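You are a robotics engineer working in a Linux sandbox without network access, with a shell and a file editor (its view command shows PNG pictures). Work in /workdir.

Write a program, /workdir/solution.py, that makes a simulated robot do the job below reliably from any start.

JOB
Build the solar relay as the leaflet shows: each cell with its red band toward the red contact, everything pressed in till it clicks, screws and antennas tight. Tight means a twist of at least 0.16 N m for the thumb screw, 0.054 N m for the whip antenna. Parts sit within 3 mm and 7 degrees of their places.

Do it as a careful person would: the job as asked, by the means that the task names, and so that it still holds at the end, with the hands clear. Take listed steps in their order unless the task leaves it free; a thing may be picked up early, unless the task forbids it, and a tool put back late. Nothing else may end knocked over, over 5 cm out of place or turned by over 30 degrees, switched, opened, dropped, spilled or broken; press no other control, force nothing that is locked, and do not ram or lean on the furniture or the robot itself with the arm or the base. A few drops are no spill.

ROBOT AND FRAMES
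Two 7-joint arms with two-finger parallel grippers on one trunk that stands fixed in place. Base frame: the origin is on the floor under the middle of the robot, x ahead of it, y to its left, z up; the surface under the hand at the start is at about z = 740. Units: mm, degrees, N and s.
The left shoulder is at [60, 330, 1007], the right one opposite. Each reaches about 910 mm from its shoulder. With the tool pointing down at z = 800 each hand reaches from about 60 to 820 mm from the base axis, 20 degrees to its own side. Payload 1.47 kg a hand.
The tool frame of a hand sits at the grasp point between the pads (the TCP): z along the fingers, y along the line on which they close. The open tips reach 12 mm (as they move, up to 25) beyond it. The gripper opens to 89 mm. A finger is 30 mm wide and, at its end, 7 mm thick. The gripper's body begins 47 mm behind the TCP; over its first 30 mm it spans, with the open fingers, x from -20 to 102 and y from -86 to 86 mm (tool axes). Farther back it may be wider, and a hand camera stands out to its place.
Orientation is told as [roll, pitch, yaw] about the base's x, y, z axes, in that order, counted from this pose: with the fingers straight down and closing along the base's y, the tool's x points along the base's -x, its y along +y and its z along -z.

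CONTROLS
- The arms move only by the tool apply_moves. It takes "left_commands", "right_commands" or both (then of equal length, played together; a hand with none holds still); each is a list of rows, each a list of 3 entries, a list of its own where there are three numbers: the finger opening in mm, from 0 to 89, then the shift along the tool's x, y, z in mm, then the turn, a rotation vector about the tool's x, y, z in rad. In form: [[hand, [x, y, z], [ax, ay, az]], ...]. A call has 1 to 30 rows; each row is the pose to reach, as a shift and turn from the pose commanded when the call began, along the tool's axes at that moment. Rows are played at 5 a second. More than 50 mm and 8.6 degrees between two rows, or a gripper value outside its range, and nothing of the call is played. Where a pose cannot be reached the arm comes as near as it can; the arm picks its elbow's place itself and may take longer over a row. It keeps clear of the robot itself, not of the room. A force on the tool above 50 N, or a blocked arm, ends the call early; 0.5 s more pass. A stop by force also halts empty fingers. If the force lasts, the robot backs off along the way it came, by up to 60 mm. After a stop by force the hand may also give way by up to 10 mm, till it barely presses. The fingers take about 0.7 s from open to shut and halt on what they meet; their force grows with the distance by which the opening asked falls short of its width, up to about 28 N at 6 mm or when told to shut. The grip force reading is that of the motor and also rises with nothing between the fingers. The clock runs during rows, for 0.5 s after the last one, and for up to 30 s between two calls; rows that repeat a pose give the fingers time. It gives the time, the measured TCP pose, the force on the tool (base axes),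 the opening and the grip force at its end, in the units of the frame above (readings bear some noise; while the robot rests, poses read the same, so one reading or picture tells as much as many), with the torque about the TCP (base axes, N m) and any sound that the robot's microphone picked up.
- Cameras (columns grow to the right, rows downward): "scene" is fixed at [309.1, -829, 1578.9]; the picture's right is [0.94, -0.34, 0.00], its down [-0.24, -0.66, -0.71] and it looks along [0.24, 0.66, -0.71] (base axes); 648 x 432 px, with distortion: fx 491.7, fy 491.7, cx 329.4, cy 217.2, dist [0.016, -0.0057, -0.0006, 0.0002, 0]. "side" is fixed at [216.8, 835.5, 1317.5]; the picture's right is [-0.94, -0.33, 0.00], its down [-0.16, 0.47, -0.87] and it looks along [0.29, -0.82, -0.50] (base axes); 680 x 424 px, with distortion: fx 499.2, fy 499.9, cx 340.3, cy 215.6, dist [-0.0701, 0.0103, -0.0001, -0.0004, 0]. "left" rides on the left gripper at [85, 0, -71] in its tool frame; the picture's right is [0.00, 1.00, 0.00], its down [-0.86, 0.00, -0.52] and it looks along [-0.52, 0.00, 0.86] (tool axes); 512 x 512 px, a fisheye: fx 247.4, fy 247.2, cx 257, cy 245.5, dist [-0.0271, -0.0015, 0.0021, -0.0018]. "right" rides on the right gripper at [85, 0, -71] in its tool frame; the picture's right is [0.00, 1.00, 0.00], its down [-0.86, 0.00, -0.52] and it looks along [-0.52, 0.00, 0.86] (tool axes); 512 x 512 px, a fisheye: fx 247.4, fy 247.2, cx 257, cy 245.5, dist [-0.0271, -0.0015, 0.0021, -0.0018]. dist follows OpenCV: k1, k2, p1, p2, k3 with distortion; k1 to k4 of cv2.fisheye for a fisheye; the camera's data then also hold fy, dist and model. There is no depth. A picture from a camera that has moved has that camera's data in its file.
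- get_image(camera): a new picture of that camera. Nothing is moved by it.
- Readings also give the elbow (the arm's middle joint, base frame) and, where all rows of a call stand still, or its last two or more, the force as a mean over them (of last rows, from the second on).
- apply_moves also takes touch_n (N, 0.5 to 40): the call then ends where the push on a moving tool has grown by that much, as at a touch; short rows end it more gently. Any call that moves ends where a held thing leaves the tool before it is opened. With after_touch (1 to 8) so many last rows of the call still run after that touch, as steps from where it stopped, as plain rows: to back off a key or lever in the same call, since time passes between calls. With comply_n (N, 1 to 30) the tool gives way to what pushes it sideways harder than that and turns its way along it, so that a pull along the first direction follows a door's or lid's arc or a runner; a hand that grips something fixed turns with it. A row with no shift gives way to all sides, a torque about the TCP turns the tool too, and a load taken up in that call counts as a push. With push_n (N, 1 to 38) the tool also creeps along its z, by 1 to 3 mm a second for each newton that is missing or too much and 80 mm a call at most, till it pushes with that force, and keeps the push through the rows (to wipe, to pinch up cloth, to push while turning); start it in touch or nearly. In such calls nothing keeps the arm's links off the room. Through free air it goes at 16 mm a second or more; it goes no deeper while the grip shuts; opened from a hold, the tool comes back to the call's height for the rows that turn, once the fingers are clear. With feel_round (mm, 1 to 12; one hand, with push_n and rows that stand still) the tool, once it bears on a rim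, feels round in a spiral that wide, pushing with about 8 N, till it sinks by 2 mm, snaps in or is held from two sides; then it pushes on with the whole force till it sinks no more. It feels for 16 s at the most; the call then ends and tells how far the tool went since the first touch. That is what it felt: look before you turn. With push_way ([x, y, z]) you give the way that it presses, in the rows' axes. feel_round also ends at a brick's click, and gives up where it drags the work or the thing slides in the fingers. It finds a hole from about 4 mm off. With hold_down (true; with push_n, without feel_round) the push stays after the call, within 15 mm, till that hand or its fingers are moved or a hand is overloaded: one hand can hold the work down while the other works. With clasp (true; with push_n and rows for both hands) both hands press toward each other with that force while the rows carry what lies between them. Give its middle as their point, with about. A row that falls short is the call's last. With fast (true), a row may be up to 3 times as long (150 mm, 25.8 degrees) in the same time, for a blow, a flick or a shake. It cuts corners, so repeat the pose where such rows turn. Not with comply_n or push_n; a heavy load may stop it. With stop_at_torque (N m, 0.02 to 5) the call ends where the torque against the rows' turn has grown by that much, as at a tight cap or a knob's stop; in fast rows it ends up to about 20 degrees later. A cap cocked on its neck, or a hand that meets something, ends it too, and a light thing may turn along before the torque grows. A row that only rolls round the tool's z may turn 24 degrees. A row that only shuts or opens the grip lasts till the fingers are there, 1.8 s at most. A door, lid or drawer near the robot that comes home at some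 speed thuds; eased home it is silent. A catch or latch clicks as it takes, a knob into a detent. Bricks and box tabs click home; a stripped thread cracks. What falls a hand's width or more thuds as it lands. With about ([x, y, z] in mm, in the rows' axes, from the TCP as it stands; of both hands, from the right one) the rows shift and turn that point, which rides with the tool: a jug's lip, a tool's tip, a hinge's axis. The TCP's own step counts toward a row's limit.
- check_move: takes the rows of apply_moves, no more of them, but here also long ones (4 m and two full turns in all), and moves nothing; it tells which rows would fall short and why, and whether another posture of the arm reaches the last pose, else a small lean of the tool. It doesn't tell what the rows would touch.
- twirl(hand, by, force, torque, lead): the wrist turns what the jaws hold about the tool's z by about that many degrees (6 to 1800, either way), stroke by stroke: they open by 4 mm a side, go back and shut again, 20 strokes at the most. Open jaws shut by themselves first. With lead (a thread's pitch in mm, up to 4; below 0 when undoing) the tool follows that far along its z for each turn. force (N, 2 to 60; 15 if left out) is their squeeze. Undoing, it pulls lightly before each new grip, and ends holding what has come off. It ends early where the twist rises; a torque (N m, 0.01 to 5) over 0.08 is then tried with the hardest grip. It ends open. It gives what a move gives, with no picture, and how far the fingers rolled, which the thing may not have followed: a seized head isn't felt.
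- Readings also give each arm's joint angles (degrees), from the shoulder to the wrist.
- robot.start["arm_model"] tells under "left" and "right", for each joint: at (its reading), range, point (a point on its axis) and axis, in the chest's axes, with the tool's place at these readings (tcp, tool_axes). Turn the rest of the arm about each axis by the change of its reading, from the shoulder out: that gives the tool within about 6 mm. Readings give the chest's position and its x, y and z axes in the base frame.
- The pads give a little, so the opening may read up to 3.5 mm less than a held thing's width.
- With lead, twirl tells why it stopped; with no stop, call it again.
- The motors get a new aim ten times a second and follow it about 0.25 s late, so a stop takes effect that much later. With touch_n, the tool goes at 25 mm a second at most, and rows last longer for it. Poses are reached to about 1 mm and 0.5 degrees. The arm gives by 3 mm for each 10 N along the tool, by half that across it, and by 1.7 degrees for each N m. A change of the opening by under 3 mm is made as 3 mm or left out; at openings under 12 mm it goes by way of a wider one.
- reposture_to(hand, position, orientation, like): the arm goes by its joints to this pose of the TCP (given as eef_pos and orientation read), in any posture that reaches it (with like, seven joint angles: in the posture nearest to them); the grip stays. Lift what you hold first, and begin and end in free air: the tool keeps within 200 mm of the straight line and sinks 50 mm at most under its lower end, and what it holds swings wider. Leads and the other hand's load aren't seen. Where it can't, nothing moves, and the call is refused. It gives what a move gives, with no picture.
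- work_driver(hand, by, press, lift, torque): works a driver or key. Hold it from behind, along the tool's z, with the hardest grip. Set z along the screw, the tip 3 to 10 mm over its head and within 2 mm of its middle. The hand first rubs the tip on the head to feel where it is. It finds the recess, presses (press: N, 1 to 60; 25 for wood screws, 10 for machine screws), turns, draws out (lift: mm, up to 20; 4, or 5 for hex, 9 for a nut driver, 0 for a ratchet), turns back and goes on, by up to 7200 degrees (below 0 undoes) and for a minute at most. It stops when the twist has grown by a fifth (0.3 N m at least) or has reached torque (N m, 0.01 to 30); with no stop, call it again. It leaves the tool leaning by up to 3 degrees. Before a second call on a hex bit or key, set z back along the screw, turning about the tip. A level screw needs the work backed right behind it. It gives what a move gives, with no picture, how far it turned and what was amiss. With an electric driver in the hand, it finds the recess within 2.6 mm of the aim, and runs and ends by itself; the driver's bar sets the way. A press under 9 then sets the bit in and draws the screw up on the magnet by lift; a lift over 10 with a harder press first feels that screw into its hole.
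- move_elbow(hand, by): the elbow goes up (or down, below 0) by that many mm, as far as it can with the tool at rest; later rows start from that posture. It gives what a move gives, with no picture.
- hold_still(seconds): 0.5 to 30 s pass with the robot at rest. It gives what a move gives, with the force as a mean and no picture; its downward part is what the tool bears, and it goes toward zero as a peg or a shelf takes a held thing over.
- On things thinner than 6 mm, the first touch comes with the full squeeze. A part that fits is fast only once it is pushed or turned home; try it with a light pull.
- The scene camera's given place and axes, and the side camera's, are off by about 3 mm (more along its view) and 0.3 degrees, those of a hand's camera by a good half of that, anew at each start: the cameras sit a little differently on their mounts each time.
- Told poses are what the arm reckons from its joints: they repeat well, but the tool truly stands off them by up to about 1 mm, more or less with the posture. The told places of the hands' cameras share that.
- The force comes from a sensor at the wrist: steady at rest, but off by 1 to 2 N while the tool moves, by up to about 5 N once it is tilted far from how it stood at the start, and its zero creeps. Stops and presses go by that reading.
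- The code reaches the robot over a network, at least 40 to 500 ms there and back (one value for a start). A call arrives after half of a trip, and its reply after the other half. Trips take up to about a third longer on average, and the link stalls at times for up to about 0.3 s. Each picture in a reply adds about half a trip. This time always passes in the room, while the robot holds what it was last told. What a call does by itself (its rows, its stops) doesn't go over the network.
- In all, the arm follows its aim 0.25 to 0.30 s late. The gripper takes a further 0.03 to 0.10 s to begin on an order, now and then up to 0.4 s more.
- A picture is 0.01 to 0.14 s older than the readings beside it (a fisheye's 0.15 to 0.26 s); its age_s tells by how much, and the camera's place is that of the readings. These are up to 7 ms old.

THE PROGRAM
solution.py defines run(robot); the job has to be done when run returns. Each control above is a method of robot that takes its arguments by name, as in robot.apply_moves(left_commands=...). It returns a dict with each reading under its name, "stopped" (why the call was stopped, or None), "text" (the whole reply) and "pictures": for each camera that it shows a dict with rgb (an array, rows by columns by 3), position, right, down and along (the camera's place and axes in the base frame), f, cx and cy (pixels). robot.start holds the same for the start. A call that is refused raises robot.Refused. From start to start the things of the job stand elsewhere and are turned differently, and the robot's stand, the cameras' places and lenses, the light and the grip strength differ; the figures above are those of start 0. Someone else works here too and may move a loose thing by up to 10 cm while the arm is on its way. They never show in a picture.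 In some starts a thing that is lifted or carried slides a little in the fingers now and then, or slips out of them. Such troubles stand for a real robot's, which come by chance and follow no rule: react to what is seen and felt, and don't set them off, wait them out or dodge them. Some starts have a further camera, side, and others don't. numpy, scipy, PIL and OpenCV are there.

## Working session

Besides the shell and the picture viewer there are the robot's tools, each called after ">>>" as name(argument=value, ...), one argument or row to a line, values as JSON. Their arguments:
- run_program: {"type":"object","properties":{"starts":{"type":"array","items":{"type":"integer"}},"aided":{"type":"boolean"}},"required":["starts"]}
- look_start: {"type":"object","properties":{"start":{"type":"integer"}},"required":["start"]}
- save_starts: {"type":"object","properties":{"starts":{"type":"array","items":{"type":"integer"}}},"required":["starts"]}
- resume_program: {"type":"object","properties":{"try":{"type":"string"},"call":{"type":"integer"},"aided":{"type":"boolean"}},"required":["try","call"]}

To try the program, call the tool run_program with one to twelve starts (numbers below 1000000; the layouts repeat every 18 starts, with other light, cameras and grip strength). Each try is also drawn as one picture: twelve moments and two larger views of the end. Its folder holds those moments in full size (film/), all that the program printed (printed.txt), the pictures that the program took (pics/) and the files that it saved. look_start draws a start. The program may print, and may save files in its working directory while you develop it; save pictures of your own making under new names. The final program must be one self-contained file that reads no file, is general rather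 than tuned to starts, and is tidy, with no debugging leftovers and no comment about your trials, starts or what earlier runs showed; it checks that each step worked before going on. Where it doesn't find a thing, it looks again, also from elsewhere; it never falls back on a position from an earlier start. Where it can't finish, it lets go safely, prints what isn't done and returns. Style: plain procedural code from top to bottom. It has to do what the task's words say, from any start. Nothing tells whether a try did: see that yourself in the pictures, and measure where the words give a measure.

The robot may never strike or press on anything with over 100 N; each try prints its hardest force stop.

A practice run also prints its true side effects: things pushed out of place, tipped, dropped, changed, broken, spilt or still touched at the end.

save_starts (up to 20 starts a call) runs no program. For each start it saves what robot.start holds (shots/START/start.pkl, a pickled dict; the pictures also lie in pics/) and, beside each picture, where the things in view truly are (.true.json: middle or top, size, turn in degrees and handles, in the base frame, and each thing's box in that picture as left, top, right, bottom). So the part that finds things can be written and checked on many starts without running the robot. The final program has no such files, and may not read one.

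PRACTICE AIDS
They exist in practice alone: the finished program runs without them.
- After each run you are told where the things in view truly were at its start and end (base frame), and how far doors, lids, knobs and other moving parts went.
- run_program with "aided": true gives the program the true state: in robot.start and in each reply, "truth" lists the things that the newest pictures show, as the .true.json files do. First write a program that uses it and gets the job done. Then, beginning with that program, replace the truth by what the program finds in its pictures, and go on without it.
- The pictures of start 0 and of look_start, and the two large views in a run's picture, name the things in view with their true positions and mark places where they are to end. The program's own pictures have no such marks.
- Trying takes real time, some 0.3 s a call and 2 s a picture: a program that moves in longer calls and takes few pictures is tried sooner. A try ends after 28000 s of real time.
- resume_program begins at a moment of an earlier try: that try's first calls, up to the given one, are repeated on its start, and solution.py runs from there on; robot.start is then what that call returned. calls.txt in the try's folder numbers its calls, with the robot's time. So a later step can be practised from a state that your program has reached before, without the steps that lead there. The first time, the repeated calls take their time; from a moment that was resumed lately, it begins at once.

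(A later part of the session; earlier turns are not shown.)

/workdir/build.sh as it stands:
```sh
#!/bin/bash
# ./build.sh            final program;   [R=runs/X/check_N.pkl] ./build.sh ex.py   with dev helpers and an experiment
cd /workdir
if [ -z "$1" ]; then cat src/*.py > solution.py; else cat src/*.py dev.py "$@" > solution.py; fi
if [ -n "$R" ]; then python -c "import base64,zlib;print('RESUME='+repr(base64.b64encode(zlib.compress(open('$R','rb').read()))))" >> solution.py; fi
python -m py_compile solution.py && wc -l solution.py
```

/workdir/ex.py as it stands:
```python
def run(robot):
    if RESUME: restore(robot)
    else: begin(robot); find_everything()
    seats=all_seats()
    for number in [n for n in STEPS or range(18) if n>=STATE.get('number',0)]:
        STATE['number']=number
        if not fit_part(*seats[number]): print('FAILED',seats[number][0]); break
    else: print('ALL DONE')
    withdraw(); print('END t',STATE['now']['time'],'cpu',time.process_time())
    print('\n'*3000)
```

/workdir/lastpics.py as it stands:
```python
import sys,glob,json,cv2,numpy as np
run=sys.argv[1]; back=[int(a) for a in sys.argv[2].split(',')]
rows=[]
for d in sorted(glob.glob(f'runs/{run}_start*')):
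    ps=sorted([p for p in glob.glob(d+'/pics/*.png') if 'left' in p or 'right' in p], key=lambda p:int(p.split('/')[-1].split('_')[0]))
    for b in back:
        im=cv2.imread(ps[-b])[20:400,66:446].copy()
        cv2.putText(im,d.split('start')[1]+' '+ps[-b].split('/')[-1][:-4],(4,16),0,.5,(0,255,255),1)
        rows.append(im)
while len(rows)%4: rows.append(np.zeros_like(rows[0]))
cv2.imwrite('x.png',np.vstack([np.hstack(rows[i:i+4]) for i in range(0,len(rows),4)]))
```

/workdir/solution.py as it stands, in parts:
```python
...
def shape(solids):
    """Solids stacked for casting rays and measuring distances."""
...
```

>>> resume_program(
  try="041_start1234",
  call=446,
)

```text
start 1234: the program ran to its end; ended at 1215 s after 64 calls; force stops 0; side effects: none; picture: runs/042_start1234/film.png
truly, at the start (base frame, mm): relay case middle [476.0, -280.0, 758.0], turned -160.0 degrees; drying capsule middle [597.0, -409.0, 755.0], turned 8.0 degrees; drying capsule middle [557.0, -163.0, 755.0], turned 8.0 degrees; relay lid middle [544.0, -538.0, 765.0], turned -14.0 degrees; radio module middle [421.0, 84.0, 749.0], turned 176.0 degrees; position module middle [363.0, -65.0, 749.0], turned 47.0 degrees; charger module middle [620.0, 165.0, 750.0], turned -76.0 degrees; sensor module middle [644.0, -359.0, 750.0], turned -118.0 degrees; lithium cell middle [735.0, -133.0, 749.0], turned -112.0 degrees; lithium cell middle [352.0, 117.0, 749.0], turned -17.0 degrees; fuse middle [666.0, 78.0, 743.0], turned -21.0 degrees; cell keeper middle [522.0, 157.0, 746.0], turned -52.0 degrees; cell keeper middle [441.0, 180.0, 746.0], turned -10.0 degrees; thumb screw middle [660.0, -189.0, 751.0], turned -117.0 degrees; thumb screw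 middle [756.0, -243.0, 751.0], turned 116.0 degrees; vent cap middle [677.0, -289.0, 749.0], turned -4.0 degrees
truly, at the end (base frame, mm): relay case middle [468.0, -282.0, 758.0], turned -161.0 degrees; drying capsule middle [464.0, -236.0, 759.0], turned 133.0 degrees; drying capsule middle [493.0, -320.0, 759.0], turned -175.0 degrees; relay lid middle [468.0, -282.0, 785.0], turned -161.0 degrees; radio module middle [456.0, -314.0, 758.0], turned -162.0 degrees; position module middle [414.0, -328.0, 758.0], turned -161.0 degrees; charger module middle [439.0, -264.0, 758.0], turned -161.0 degrees; sensor module middle [397.0, -279.0, 758.0], turned -161.0 degrees; lithium cell middle [532.0, -260.0, 757.0], turned -161.0 degrees; lithium cell middle [496.0, -272.0, 757.0], turned -161.0 degrees; fuse middle [499.0, -221.0, 762.0], turned 19.0 degrees; cell keeper middle [521.0, -287.0, 773.0], turned -161.0 degrees; cell keeper middle [507.0, -245.0, 773.0], turned -161.0 degrees; thumb screw middle [364.0, -297.0, 779.0], turned -2.0 degrees; thumb screw middle [559.0, -230.0, 779.0], turned 21.0 degrees; vent cap middle [677.0, -289.0, 749.0], turned -4.0 degrees
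panel0 right cost 4.4 lean 64 w 60 at [858.4 2 748.7] ROUGH t 1068.9 call 446 cpu 57
   search #100 panel0 1.91 [0.4 0 -0.1 0.2 0.5 0.3] up [0 0 1] 
   shut 59.1 [-0.2 0.1 -0.4] F [0.2 0.3 0.3] open 59.1 t 1113.3
   touch [0.4 -0.2 6] F [0.3 -0.3 0.8] open 58.8 t 1132.4
   search #102 panel0 2.02 [360.7 129.5 748.7] up [0 0 1] 
panel0 right cost 0.6 lean 1 w 56.0 at [360.7 129.5 748.7]  t 1144.0 call 470 cpu 62
   search #104 panel0 2.13 [-0.5 0.9 0.1 0.3 -0.5 0.2] up [0 0 1] 
   shut 56.0 [0.1 0.1 0.9] F [-0.1 0.6 0.7] open 56.0 t 1166.9
   hold #105 [0 0 -0.6 0 0 0] 
   case #105 [1 -0.2 -0.6 0 0.2 -0.3] ERR [0 -0.7 -0.9] 0 tilt 0
   hold #106 [0 0 0.4 0 0 0] 
   case #106 [-0.6 -0.2 0.1 -0.1 0.2 0.2] ERR [0.4 -0.4 -0.8] 0 tilt 0
   over lean 0 [1 0.1 14.2] F [0 0 0.2] open 56.0 t 1178.3
   touch [-0.5 -0.3 10.4] F [-0.2 0.5 -0.1] open 56.0 t 1179.8
   press 10  [-2.3 -0.6 3.7] F [3.8 -0.1 10] open 56.0 t 1181.9
   press 19  [-2.2 -0.6 3.2] F [1.7 -0.6 19.6] open 56.0 t 1184.0
   press 26  [-2.2 -0.5 2.6] F [-0.3 0.6 28.1] open 56.0 t 1186.1
   press 31  [-2.8 -0.8 -1.4] F [4.7 -0.6 30.9] open 56.0 t 1188.2
   press 38  [-7.5 -2.2 -17.8] F [4.6 1.7 31.2] open 55.6 t 1190.3
   press 1  [-6.8 -2.4 -16.9] F [-3.7 0.5 4.5] open 55.6 t 1192.3
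   touch [-5.9 -2.1 13.3] F [0.1 -0.2 0.3] open 0.0 t 1199.8
   press 10  [-6.9 -2.6 13.3] F [1.2 0.4 12.5] open 0.0 t 1201.9
   press 22  [-7.2 -2.6 13] F [1.2 0.6 22.9] open 0.0 t 1204.0
     >> apply_moves heard: snap
   press 31  [-7.1 -2.3 12.1] F [3.4 -0.2 32] open 0.0 t 1206.1
   press 1  [-5.6 -2.1 12.2] F [-1.9 -0.9 3.3] open 0.0 t 1208.2
   seen #107 
ALL DONE
END t 1215.2 cpu 66.784906122
```

```bash
cd /workdir; cp final_b19873.py solution.py; d=$(ls -d runs/* | tail -1); echo $d; head -14 $d/printed.txt | cut -c1-200; awk '{printf "%s@%s:%s ", $1,$2,$4}' $d/calls.txt | tail -c 1500
```

```text
runs/042_start1234
panel0 right cost 4.4 lean 64 w 60 at [858.4 2 748.7] ROUGH t 1068.9 call 446 cpu 57
   search #100 panel0 1.91 [0.4 0 -0.1 0.2 0.5 0.3] up [0 0 1] 
   shut 59.1 [-0.2 0.1 -0.4] F [0.2 0.3 0.3] open 59.1 t 1113.3
   touch [0.4 -0.2 6] F [0.3 -0.3 0.8] open 58.8 t 1132.4
   search #102 panel0 2.02 [360.7 129.5 748.7] up [0 0 1] 
panel0 right cost 0.6 lean 1 w 56.0 at [360.7 129.5 748.7]  t 1144.0 call 470 cpu 62
   search #104 panel0 2.13 [-0.5 0.9 0.1 0.3 -0.5 0.2] up [0 0 1] 
   shut 56.0 [0.1 0.1 0.9] F [-0.1 0.6 0.7] open 56.0 t 1166.9
   hold #105 [0 0 -0.6 0 0 0] 
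   case #105 [1 -0.2 -0.6 0 0.2 -0.3] ERR [0 -0.7 -0.9] 0 tilt 0
   hold #106 [0 0 0.4 0 0 0] 
   case #106 [-0.6 -0.2 0.1 -0.1 0.2 0.2] ERR [0.4 -0.4 -0.8] 0 tilt 0
   over lean 0 [1 0.1 14.2] F [0 0 0.2] open 56.0 t 1178.3
   touch [-0.5 -0.3 10.4] F [-0.2 0.5 -0.1] open 56.0 t 1179.8
:apply_moves 446@1068.9:get_image 447@1100.1:apply_moves 448@1103.5:reposture_to 449@1104.2:get_image 450@1105.7:apply_moves 451@1106.4:get_image 452@1108.8:apply_moves 453@1109.8:apply_moves 454@1111.5:apply_moves 455@1113.3:apply_moves 456@1114.7:apply_moves 457@1116.1:apply_moves 458@1118.8:reposture_to 459@1123.0:reposture_to 460@1126.9:reposture_to 461@1128.5:reposture_to 462@1129.5:apply_moves 463@1132.4:apply_moves 464@1133.5:apply_moves 465@1134.5:apply_moves 466@1137.9:reposture_to 467@1141.1:reposture_to 468@1141.9:get_image 469@1144.0:apply_moves 470@1144.7:get_image 471@1148.9:apply_moves 472@1152.5:reposture_to 473@1154.7:reposture_to 474@1156.7:reposture_to 475@1157.3:get_image 476@1158.7:apply_moves 477@1159.4:get_image 478@1161.8:apply_moves 479@1162.7:apply_moves 480@1163.6:apply_moves 481@1165.3:apply_moves 482@1166.9:apply_moves 483@1168.2:apply_moves 484@1171.2:reposture_to 485@1171.8:get_image 486@1174.0:apply_moves 487@1174.7:get_image 488@1176.5:apply_moves 489@1177.4:apply_moves 490@1178.3:apply_moves 491@1179.8:apply_moves 492@1181.9:apply_moves 493@1184.0:apply_moves 494@1186.1:apply_moves 495@1188.2:apply_moves 496@1190.3:apply_moves 497@1192.3:apply_moves 498@1193.8:apply_moves 499@1195.3:apply_moves 500@1196.6:apply_moves 501@1197.5:apply_moves 502@1199.8:apply_moves 503@1201.9:apply_moves 504@1204.0:apply_moves 505@1206.1:apply_moves 506@1208.2:apply_moves 507@1209.5:apply_moves 508@1210.1:get_image 509@1213.5:apply_moves 510@1215.2:reposture_to 
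```

```bash
cd /workdir; ./build.sh; cp solution.py final_v2.py; md5sum solution.py; diff final_b19873.py solution.py; awk 'length>120' solution.py | wc -l; grep -nE "pickle|truth|open\(|RESUME|STEPS" solution.py; python3 -m pyflakes solution.py 2>&1 | head -3
```

```text
2284 solution.py
c83ed3baa5cd2e42e60780684dafb840  solution.py
936a937,942
> def drawn_in(start, end):
>     """Two postures with the arm drawn up and in, where the wrist can turn from the start's angles to the end's."""
>     arm = [(start[0] + end[0]) / 2, 10, 0, 105]
>     return [np.r_[arm, start[4:]], np.r_[arm, end[4:]]]
> 
> 
959,960c965,968
<     for start, end in sorted(itertools.product(starts, ends), key=lambda pair: pair[0][2] + pair[1][2]):
<         if swing_is_clear(hand, start[1], end[1], maps, points):
---
>     pairs = sorted(itertools.product(starts, ends), key=lambda pair: pair[0][2] + pair[1][2])
>     for direct, (start, end) in itertools.product((True, False), pairs):
>         stations = [] if direct else drawn_in(start[1], end[1])
>         if all(swing_is_clear(hand, *leg, maps, points) for leg in zip([start[1], *stations], [*stations, end[1]])):
962a971,972
>             for joints in stations:
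>                 swing(hand, chain(hand, joints[None])[0][0], joints)
0
python3.13: No module named pyflakes
```

>>> run_program(
  starts=[2026,2027,2028,2029,2030,2031],
)

```text
start 2026: the program ran to its end; ended at 1745 s after 619 calls; force stops 0; side effects: none; picture: runs/043_start2026/film.png
truly, at the start (base frame, mm): relay case middle [476.0, -280.0, 758.0], turned -160.0 degrees; drying capsule middle [597.0, -409.0, 755.0], turned 8.0 degrees; drying capsule middle [557.0, -163.0, 755.0], turned 8.0 degrees; relay lid middle [544.0, -538.0, 765.0], turned -14.0 degrees; radio module middle [421.0, 84.0, 749.0], turned 176.0 degrees; position module middle [363.0, -65.0, 749.0], turned 47.0 degrees; charger module middle [620.0, 165.0, 750.0], turned -76.0 degrees; sensor module middle [644.0, -359.0, 750.0], turned -118.0 degrees; lithium cell middle [735.0, -133.0, 749.0], turned -112.0 degrees; lithium cell middle [352.0, 117.0, 749.0], turned -17.0 degrees; fuse middle [666.0, 78.0, 743.0], turned -21.0 degrees; cell keeper middle [522.0, 157.0, 746.0], turned -52.0 degrees; cell keeper middle [441.0, 180.0, 746.0], turned -10.0 degrees; thumb screw middle [660.0, -189.0, 751.0], turned -117.0 degrees; thumb screw middle [756.0, -243.0, 751.0], turned 116.0 degrees; vent cap middle [677.0, -289.0, 749.0], turned -4.0 degrees
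truly, at the end (base frame, mm): relay case middle [459.0, -287.0, 758.0], turned -161.0 degrees; drying capsule middle [456.0, -242.0, 759.0], turned 140.0 degrees; drying capsule middle [484.0, -325.0, 759.0], turned 40.0 degrees; relay lid middle [458.0, -287.0, 785.0], turned -161.0 degrees; radio module middle [446.0, -319.0, 758.0], turned -162.0 degrees; position module middle [405.0, -333.0, 758.0], turned -161.0 degrees; charger module middle [430.0, -270.0, 758.0], turned -161.0 degrees; sensor module middle [388.0, -284.0, 758.0], turned -161.0 degrees; lithium cell middle [523.0, -266.0, 757.0], turned -161.0 degrees; lithium cell middle [487.0, -278.0, 757.0], turned -161.0 degrees; fuse middle [490.0, -226.0, 762.0], turned 19.0 degrees; cell keeper middle [512.0, -292.0, 773.0], turned 19.0 degrees; cell keeper middle [498.0, -251.0, 773.0], turned -161.0 degrees; thumb screw middle [355.0, -302.0, 779.0], turned -40.0 degrees; thumb screw middle [550.0, -235.0, 779.0], turned 73.0 degrees; vent cap middle [473.0, -330.0, 800.0], turned 175.0 degrees
Trouble: the radio0 is not where it was
Fitted: radio
Fitted: position
Fitted: charger
Fitted: sensor
Fitted: fuse
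Fitted: cell
Fitted: cell
Fitted: capsule
Fitted: capsule
Fitted: keeper
Fitted: keeper
Fitted: lid
Fitted: screw
Trouble: the screw1 slipped out of the fingers
Fitted: screw
Trouble: there is no clear way
Fitted: panel
Fitted: vent
Fitted: antenna
Fitted: antenna
The relay is built.

start 2027: the program ran to its end; ended at 1433 s after 560 calls; force stops 0; side effects: none; picture: runs/043_start2027/film.png
truly, at the start (base frame, mm): relay case middle [532.0, -164.0, 758.0], turned -8.0 degrees; drying capsule middle [702.0, -38.0, 755.0], turned -9.0 degrees; drying capsule middle [616.0, 269.0, 755.0], turned -102.0 degrees; relay lid middle [538.0, -416.0, 765.0], turned 7.0 degrees; radio module middle [423.0, -34.0, 749.0], turned -125.0 degrees; position module middle [432.0, 40.0, 749.0], turned -154.0 degrees; charger module middle [621.0, -5.0, 750.0], turned 10.0 degrees; sensor module middle [660.0, 161.0, 750.0], turned 112.0 degrees; lithium cell middle [372.0, 288.0, 749.0], turned 149.0 degrees; lithium cell middle [693.0, 56.0, 749.0], turned 78.0 degrees; fuse middle [723.0, 102.0, 743.0], turned 60.0 degrees; cell keeper middle [674.0, 394.0, 746.0], turned 82.0 degrees; cell keeper middle [675.0, 267.0, 746.0], turned 86.0 degrees; thumb screw middle [707.0, -213.0, 751.0], turned -58.0 degrees; thumb screw middle [631.0, -300.0, 751.0], turned -97.0 degrees; vent cap middle [693.0, -134.0, 749.0], turned -146.0 degrees
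truly, at the end (base frame, mm): relay case middle [533.0, -165.0, 758.0], turned -9.0 degrees; drying capsule middle [515.0, -207.0, 759.0], turned -105.0 degrees; drying capsule middle [528.0, -119.0, 759.0], turned -122.0 degrees; relay lid middle [533.0, -165.0, 785.0], turned -8.0 degrees; radio module middle [558.0, -142.0, 758.0], turned -9.0 degrees; position module middle [602.0, -149.0, 758.0], turned -9.0 degrees; charger module middle [551.0, -194.0, 758.0], turned -8.0 degrees; sensor module middle [594.0, -200.0, 759.0], turned -8.0 degrees; lithium cell middle [465.0, -155.0, 757.0], turned -9.0 degrees; lithium cell middle [503.0, -160.0, 757.0], turned -8.0 degrees; fuse middle [477.0, -205.0, 762.0], turned 172.0 degrees; cell keeper middle [481.0, -179.0, 773.0], turned 171.0 degrees; cell keeper middle [488.0, -136.0, 773.0], turned 171.0 degrees; thumb screw middle [632.0, -200.0, 779.0], turned -39.0 degrees; thumb screw middle [428.0, -169.0, 779.0], turned -163.0 degrees; vent cap middle [539.0, -120.0, 800.0], turned 115.0 degrees
Fitted: radio
Fitted: position
Fitted: charger
Trouble: the sensor0 is not where it was
Fitted: sensor
Fitted: fuse
Fitted: cell
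Fitted: cell
Fitted: capsule
Fitted: capsule
Fitted: keeper
Fitted: keeper
Fitted: lid
Fitted: screw
Fitted: screw
Fitted: panel
Fitted: vent
Fitted: antenna
Fitted: antenna
The relay is built.

start 2028: the program ran to its end; ended at 1411 s after 586 calls; force stops 0; side effects: none; picture: runs/043_start2028/film.png
truly, at the start (base frame, mm): relay case middle [558.0, -170.0, 758.0], turned -173.0 degrees; drying capsule middle [720.0, -99.0, 755.0], turned -139.0 degrees; drying capsule middle [725.0, -250.0, 755.0], turned 104.0 degrees; relay lid middle [543.0, -396.0, 765.0], turned 92.0 degrees; radio module middle [373.0, 87.0, 749.0], turned 39.0 degrees; position module middle [793.0, 350.0, 749.0], turned 78.0 degrees; charger module middle [673.0, 216.0, 750.0], turned 4.0 degrees; sensor module middle [731.0, 279.0, 750.0], turned 94.0 degrees; lithium cell middle [536.0, 118.0, 755.0], turned 176.0 degrees; lithium cell middle [540.0, 328.0, 749.0], turned 158.0 degrees; fuse middle [490.0, 300.0, 743.0], turned -57.0 degrees; cell keeper middle [352.0, -18.0, 746.0], turned 39.0 degrees; cell keeper middle [438.0, 257.0, 746.0], turned 94.0 degrees; thumb screw middle [730.0, -12.0, 751.0], turned 75.0 degrees; thumb screw middle [559.0, -574.0, 751.0], turned 9.0 degrees; vent cap middle [760.0, -365.0, 749.0], turned -35.0 degrees
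truly, at the end (base frame, mm): relay case middle [554.0, -168.0, 758.0], turned -175.0 degrees; drying capsule middle [561.0, -123.0, 759.0], turned -11.0 degrees; drying capsule middle [569.0, -211.0, 759.0], turned -175.0 degrees; relay lid middle [555.0, -168.0, 785.0], turned -175.0 degrees; radio module middle [535.0, -196.0, 758.0], turned -175.0 degrees; position module middle [491.0, -200.0, 758.0], turned -174.0 degrees; charger module middle [530.0, -144.0, 758.0], turned -175.0 degrees; sensor module middle [486.0, -149.0, 758.0], turned -175.0 degrees; lithium cell middle [584.0, -166.0, 757.0], turned -175.0 degrees; lithium cell middle [622.0, -162.0, 757.0], turned -175.0 degrees; fuse middle [599.0, -116.0, 762.0], turned -175.0 degrees; cell keeper middle [601.0, -142.0, 773.0], turned 5.0 degrees; cell keeper middle [605.0, -186.0, 773.0], turned 5.0 degrees; thumb screw middle [450.0, -158.0, 779.0], turned 57.0 degrees; thumb screw middle [655.0, -139.0, 779.0], turned 20.0 degrees; vent cap middle [559.0, -213.0, 800.0], turned -88.0 degrees
Fitted: radio
Trouble: the fingers missed the position
Fitted: position
Fitted: charger
Fitted: sensor
Fitted: fuse
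Fitted: cell
Fitted: cell
Fitted: capsule
Fitted: capsule
Fitted: keeper
Fitted: keeper
Fitted: lid
Fitted: screw
Fitted: screw
Fitted: panel
Fitted: vent
Fitted: antenna
Fitted: antenna
The relay is built.

start 2029: the program ran to its end; ended at 1413 s after 582 calls; force stops 1, the hardest at 50 N; side effects: none; picture: runs/043_start2029/film.png
truly, at the start (base frame, mm): relay case middle [613.0, -164.0, 758.0], turned 92.0 degrees; drying capsule middle [628.0, 227.0, 755.0], turned 54.0 degrees; drying capsule middle [704.0, -320.0, 755.0], turned -128.0 degrees; relay lid middle [397.0, -341.0, 765.0], turned 169.0 degrees; radio module middle [600.0, -10.0, 752.0], turned 60.0 degrees; position module middle [426.0, -128.0, 749.0], turned -157.0 degrees; charger module middle [749.0, 25.0, 750.0], turned 23.0 degrees; sensor module middle [742.0, -87.0, 750.0], turned -109.0 degrees; lithium cell middle [457.0, 220.0, 749.0], turned -180.0 degrees; lithium cell middle [422.0, -43.0, 749.0], turned 136.0 degrees; fuse middle [570.0, 296.0, 743.0], turned 72.0 degrees; cell keeper middle [340.0, -16.0, 746.0], turned 64.0 degrees; cell keeper middle [761.0, 238.0, 746.0], turned -123.0 degrees; thumb screw middle [489.0, -214.0, 751.0], turned -32.0 degrees; thumb screw middle [806.0, -456.0, 751.0], turned 42.0 degrees; vent cap middle [729.0, -247.0, 749.0], turned 10.0 degrees
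truly, at the end (base frame, mm): relay case middle [607.0, -161.0, 758.0], turned 92.0 degrees; drying capsule middle [651.0, -170.0, 759.0], turned 177.0 degrees; drying capsule middle [563.0, -173.0, 759.0], turned -56.0 degrees; relay lid middle [607.0, -161.0, 785.0], turned 92.0 degrees; radio module middle [580.0, -139.0, 758.0], turned 92.0 degrees; position module middle [579.0, -95.0, 758.0], turned 92.0 degrees; charger module middle [632.0, -138.0, 759.0], turned 91.0 degrees; sensor module middle [631.0, -94.0, 758.0], turned 92.0 degrees; lithium cell middle [609.0, -229.0, 757.0], turned 92.0 degrees; lithium cell middle [608.0, -191.0, 757.0], turned 92.0 degrees; fuse middle [656.0, -208.0, 762.0], turned 92.0 degrees; cell keeper middle [630.0, -209.0, 773.0], turned -89.0 degrees; cell keeper middle [586.0, -210.0, 773.0], turned -89.0 degrees; thumb screw middle [624.0, -57.0, 779.0], turned -8.0 degrees; thumb screw middle [630.0, -263.0, 779.0], turned -36.0 degrees; vent cap middle [562.0, -162.0, 800.0], turned 71.0 degrees
Fitted: radio
Fitted: position
Fitted: charger
Fitted: sensor
Fitted: fuse
Fitted: cell
Fitted: cell
Fitted: capsule
Fitted: capsule
Fitted: keeper
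Fitted: keeper
Fitted: lid
Fitted: screw
Fitted: screw
Fitted: panel
Fitted: vent
Fitted: antenna
Fitted: antenna
The relay is built.

start 2030: the program ran to its end; ended at 1472 s after 585 calls; force stops 0; side effects: none; picture: runs/043_start2030/film.png
truly, at the start (base frame, mm): relay case middle [516.0, -215.0, 758.0], turned 169.0 degrees; drying capsule middle [582.0, -75.0, 755.0], turned 79.0 degrees; drying capsule middle [696.0, -186.0, 755.0], turned -93.0 degrees; relay lid middle [501.0, -502.0, 765.0], turned 99.0 degrees; radio module middle [783.0, 229.0, 749.0], turned 52.0 degrees; position module middle [692.0, 263.0, 749.0], turned 53.0 degrees; charger module middle [479.0, -9.0, 750.0], turned -13.0 degrees; sensor module middle [555.0, 241.0, 750.0], turned -146.0 degrees; lithium cell middle [602.0, -18.0, 754.0], turned 25.0 degrees; lithium cell middle [737.0, 117.0, 749.0], turned 25.0 degrees; fuse middle [693.0, 209.0, 743.0], turned -173.0 degrees; cell keeper middle [535.0, 287.0, 746.0], turned 173.0 degrees; cell keeper middle [348.0, 133.0, 746.0], turned -158.0 degrees; thumb screw middle [747.0, -177.0, 751.0], turned 58.0 degrees; thumb screw middle [667.0, -96.0, 751.0], turned -10.0 degrees; vent cap middle [724.0, -231.0, 749.0], turned -89.0 degrees
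truly, at the end (base frame, mm): relay case middle [512.0, -218.0, 758.0], turned 171.0 degrees; drying capsule middle [530.0, -176.0, 759.0], turned 50.0 degrees; drying capsule middle [515.0, -264.0, 759.0], turned -52.0 degrees; relay lid middle [512.0, -218.0, 785.0], turned 171.0 degrees; radio module middle [486.0, -240.0, 758.0], turned 171.0 degrees; position module middle [443.0, -233.0, 758.0], turned 170.0 degrees; charger module middle [495.0, -189.0, 758.0], turned 170.0 degrees; sensor module middle [451.0, -182.0, 758.0], turned 171.0 degrees; lithium cell middle [579.0, -229.0, 757.0], turned 170.0 degrees; lithium cell middle [542.0, -223.0, 757.0], turned 171.0 degrees; fuse middle [568.0, -179.0, 762.0], turned 171.0 degrees; cell keeper middle [557.0, -248.0, 773.0], turned 171.0 degrees; cell keeper middle [564.0, -204.0, 773.0], turned 170.0 degrees; thumb screw middle [617.0, -215.0, 779.0], turned 65.0 degrees; thumb screw middle [414.0, -181.0, 779.0], turned -94.0 degrees; vent cap middle [505.0, -263.0, 800.0], turned 129.0 degrees
Fitted: radio
Fitted: position
Trouble: the charger0 is not where it was
Fitted: charger
Fitted: sensor
Fitted: fuse
Fitted: cell
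Fitted: cell
Fitted: capsule
Fitted: capsule
Fitted: keeper
Fitted: keeper
Fitted: lid
Fitted: screw
Fitted: screw
Fitted: panel
Fitted: vent
Fitted: antenna
Fitted: antenna
The relay is built.

start 2031: the program ran to its end; ended at 1852 s after 734 calls; force stops 0; side effects: none; picture: runs/043_start2031/film.png
truly, at the start (base frame, mm): relay case middle [582.0, -165.0, 758.0], turned -90.0 degrees; drying capsule middle [693.0, -226.0, 755.0], turned -150.0 degrees; drying capsule middle [467.0, -120.0, 755.0], turned 130.0 degrees; relay lid middle [474.0, -450.0, 765.0], turned -136.0 degrees; radio module middle [749.0, -25.0, 749.0], turned 62.0 degrees; position module middle [430.0, -38.0, 749.0], turned -120.0 degrees; charger module middle [381.0, 83.0, 750.0], turned 141.0 degrees; sensor module middle [402.0, -156.0, 750.0], turned 143.0 degrees; lithium cell middle [486.0, 43.0, 753.0], turned -77.0 degrees; lithium cell middle [709.0, 21.0, 749.0], turned 91.0 degrees; fuse middle [618.0, 324.0, 743.0], turned 14.0 degrees; cell keeper middle [338.0, -101.0, 746.0], turned -94.0 degrees; cell keeper middle [607.0, 216.0, 746.0], turned 150.0 degrees; thumb screw middle [802.0, -392.0, 751.0], turned 35.0 degrees; thumb screw middle [743.0, -94.0, 751.0], turned -118.0 degrees; vent cap middle [745.0, -273.0, 749.0], turned 66.0 degrees
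truly, at the end (base frame, mm): relay case middle [573.0, -173.0, 758.0], turned -91.0 degrees; drying capsule middle [618.0, -163.0, 759.0], turned -169.0 degrees; drying capsule middle [530.0, -161.0, 759.0], turned 124.0 degrees; relay lid middle [573.0, -173.0, 785.0], turned -91.0 degrees; radio module middle [599.0, -196.0, 758.0], turned -91.0 degrees; position module middle [598.0, -240.0, 758.0], turned -91.0 degrees; charger module middle [547.0, -195.0, 759.0], turned -91.0 degrees; sensor module middle [546.0, -239.0, 758.0], turned -91.0 degrees; lithium cell middle [574.0, -143.0, 757.0], turned -91.0 degrees; lithium cell middle [574.0, -105.0, 757.0], turned -91.0 degrees; fuse middle [526.0, -124.0, 762.0], turned -91.0 degrees; cell keeper middle [552.0, -124.0, 773.0], turned 89.0 degrees; cell keeper middle [596.0, -125.0, 773.0], turned -91.0 degrees; thumb screw middle [551.0, -276.0, 779.0], turned 124.0 degrees; thumb screw middle [555.0, -70.0, 779.0], turned 153.0 degrees; vent cap middle [618.0, -174.0, 800.0], turned -170.0 degrees
Fitted: radio
Fitted: position
Fitted: charger
Fitted: sensor
Fitted: fuse
Fitted: cell
Fitted: cell
Trouble: the capsule0 slipped out of the fingers
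Fitted: capsule
Fitted: capsule
Trouble: the keeper0 does not find its seat
Fitted: keeper
Trouble: the keeper1 slipped out of the fingers
Fitted: keeper
Trouble: the lid0 does not find its seat
Fitted: lid
Fitted: screw
Fitted: screw
Fitted: panel
Fitted: vent
Trouble: the antenna0 slipped out of the fingers
Fitted: antenna
Fitted: antenna
The relay is built.
```

>>> save_starts(
  starts=[2026,2027,2028,2029,2030,2031],
)

```text
shots/2026: start.pkl, pics/000_scene.true.json, pics/000_right.true.json, pics/000_left.true.json, pics/000_side.true.json
shots/2027: start.pkl, pics/000_scene.true.json, pics/000_right.true.json, pics/000_left.true.json, pics/000_side.true.json
shots/2028: start.pkl, pics/000_scene.true.json, pics/000_right.true.json, pics/000_left.true.json, pics/000_side.true.json
shots/2029: start.pkl, pics/000_scene.true.json, pics/000_right.true.json, pics/000_left.true.json, pics/000_side.true.json
shots/2030: start.pkl, pics/000_scene.true.json, pics/000_right.true.json, pics/000_left.true.json, pics/000_side.true.json
shots/2031: start.pkl, pics/000_scene.true.json, pics/000_right.true.json, pics/000_left.true.json, pics/000_side.true.json
```

```bash
cd /workdir; md5sum solution.py final_v2.py; export OMP_NUM_THREADS=1; cat > check.sh <<'EOF'
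#!/bin/bash
# check.sh RUN: cell polarity and the last close view of each try of a run, in x.png
cd /workdir; python3 polar.py $1 && cp x.png p.png && python3 lastpics.py $1 2 && python3 -c "
import cv2,numpy as np
a,b=cv2.imread('p.png'),cv2.imread('x.png'); cv2.imwrite('x.png',np.vstack([a,cv2.resize(b,(a.shape[1],b.shape[0]))]))"
EOF
chmod +x check.sh; ./check.sh 043; awk '$1>=470 && $1<=530 {printf "%s@%s:%s ", $1,$2,$4}' runs/043_start2026/calls.txt; grep -c . runs/043_start2026/calls.txt; grep twirl runs/043_start2026/calls.txt
```

```text
c83ed3baa5cd2e42e60780684dafb840  solution.py
c83ed3baa5cd2e42e60780684dafb840  final_v2.py
470@1163.8:apply_moves 471@1165.3:apply_moves 472@1166.5:apply_moves 473@1167.9:apply_moves 474@1169.5:apply_moves 475@1230.2:twirl 476@1306.4:twirl 477@1308.4:apply_moves 478@1309.3:get_image 479@1314.6:apply_moves 480@1318.2:reposture_to 481@1319.2:get_image 482@1321.3:apply_moves 483@1322.3:get_image 484@1325.2:apply_moves 485@1326.5:apply_moves 486@1327.8:apply_moves 487@1329.9:apply_moves 488@1331.8:apply_moves 489@1333.5:apply_moves 490@1336.0:apply_moves 491@1338.4:apply_moves 492@1341.3:reposture_to 493@1345.7:reposture_to 494@1349.8:reposture_to 495@1351.7:reposture_to 496@1352.9:apply_moves 497@1356.0:apply_moves 498@1357.4:apply_moves 499@1358.8:apply_moves 500@1362.5:reposture_to 501@1366.0:reposture_to 502@1367.0:get_image 503@1369.4:apply_moves 504@1370.3:get_image 505@1375.0:apply_moves 506@1378.9:reposture_to 507@1381.5:reposture_to 508@1383.9:reposture_to 509@1384.9:get_image 510@1386.6:apply_moves 511@1387.5:get_image 512@1390.4:apply_moves 513@1391.6:apply_moves 514@1392.8:apply_moves 515@1394.8:apply_moves 516@1396.7:apply_moves 517@1398.3:apply_moves 518@1401.8:reposture_to 519@1402.7:get_image 520@1405.2:apply_moves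 521@1406.3:get_image 522@1408.4:apply_moves 523@1409.7:apply_moves 524@1410.9:apply_moves 525@1413.3:apply_moves 526@1415.7:apply_moves 527@1418.1:apply_moves 528@1420.4:apply_moves 529@1421.8:apply_moves 530@1423.5:apply_moves 618
407 939.8 s twirl
408 1016.7 s twirl
475 1230.2 s twirl
476 1306.4 s twirl
588 1611.3 s twirl
614 1734.5 s twirl
```

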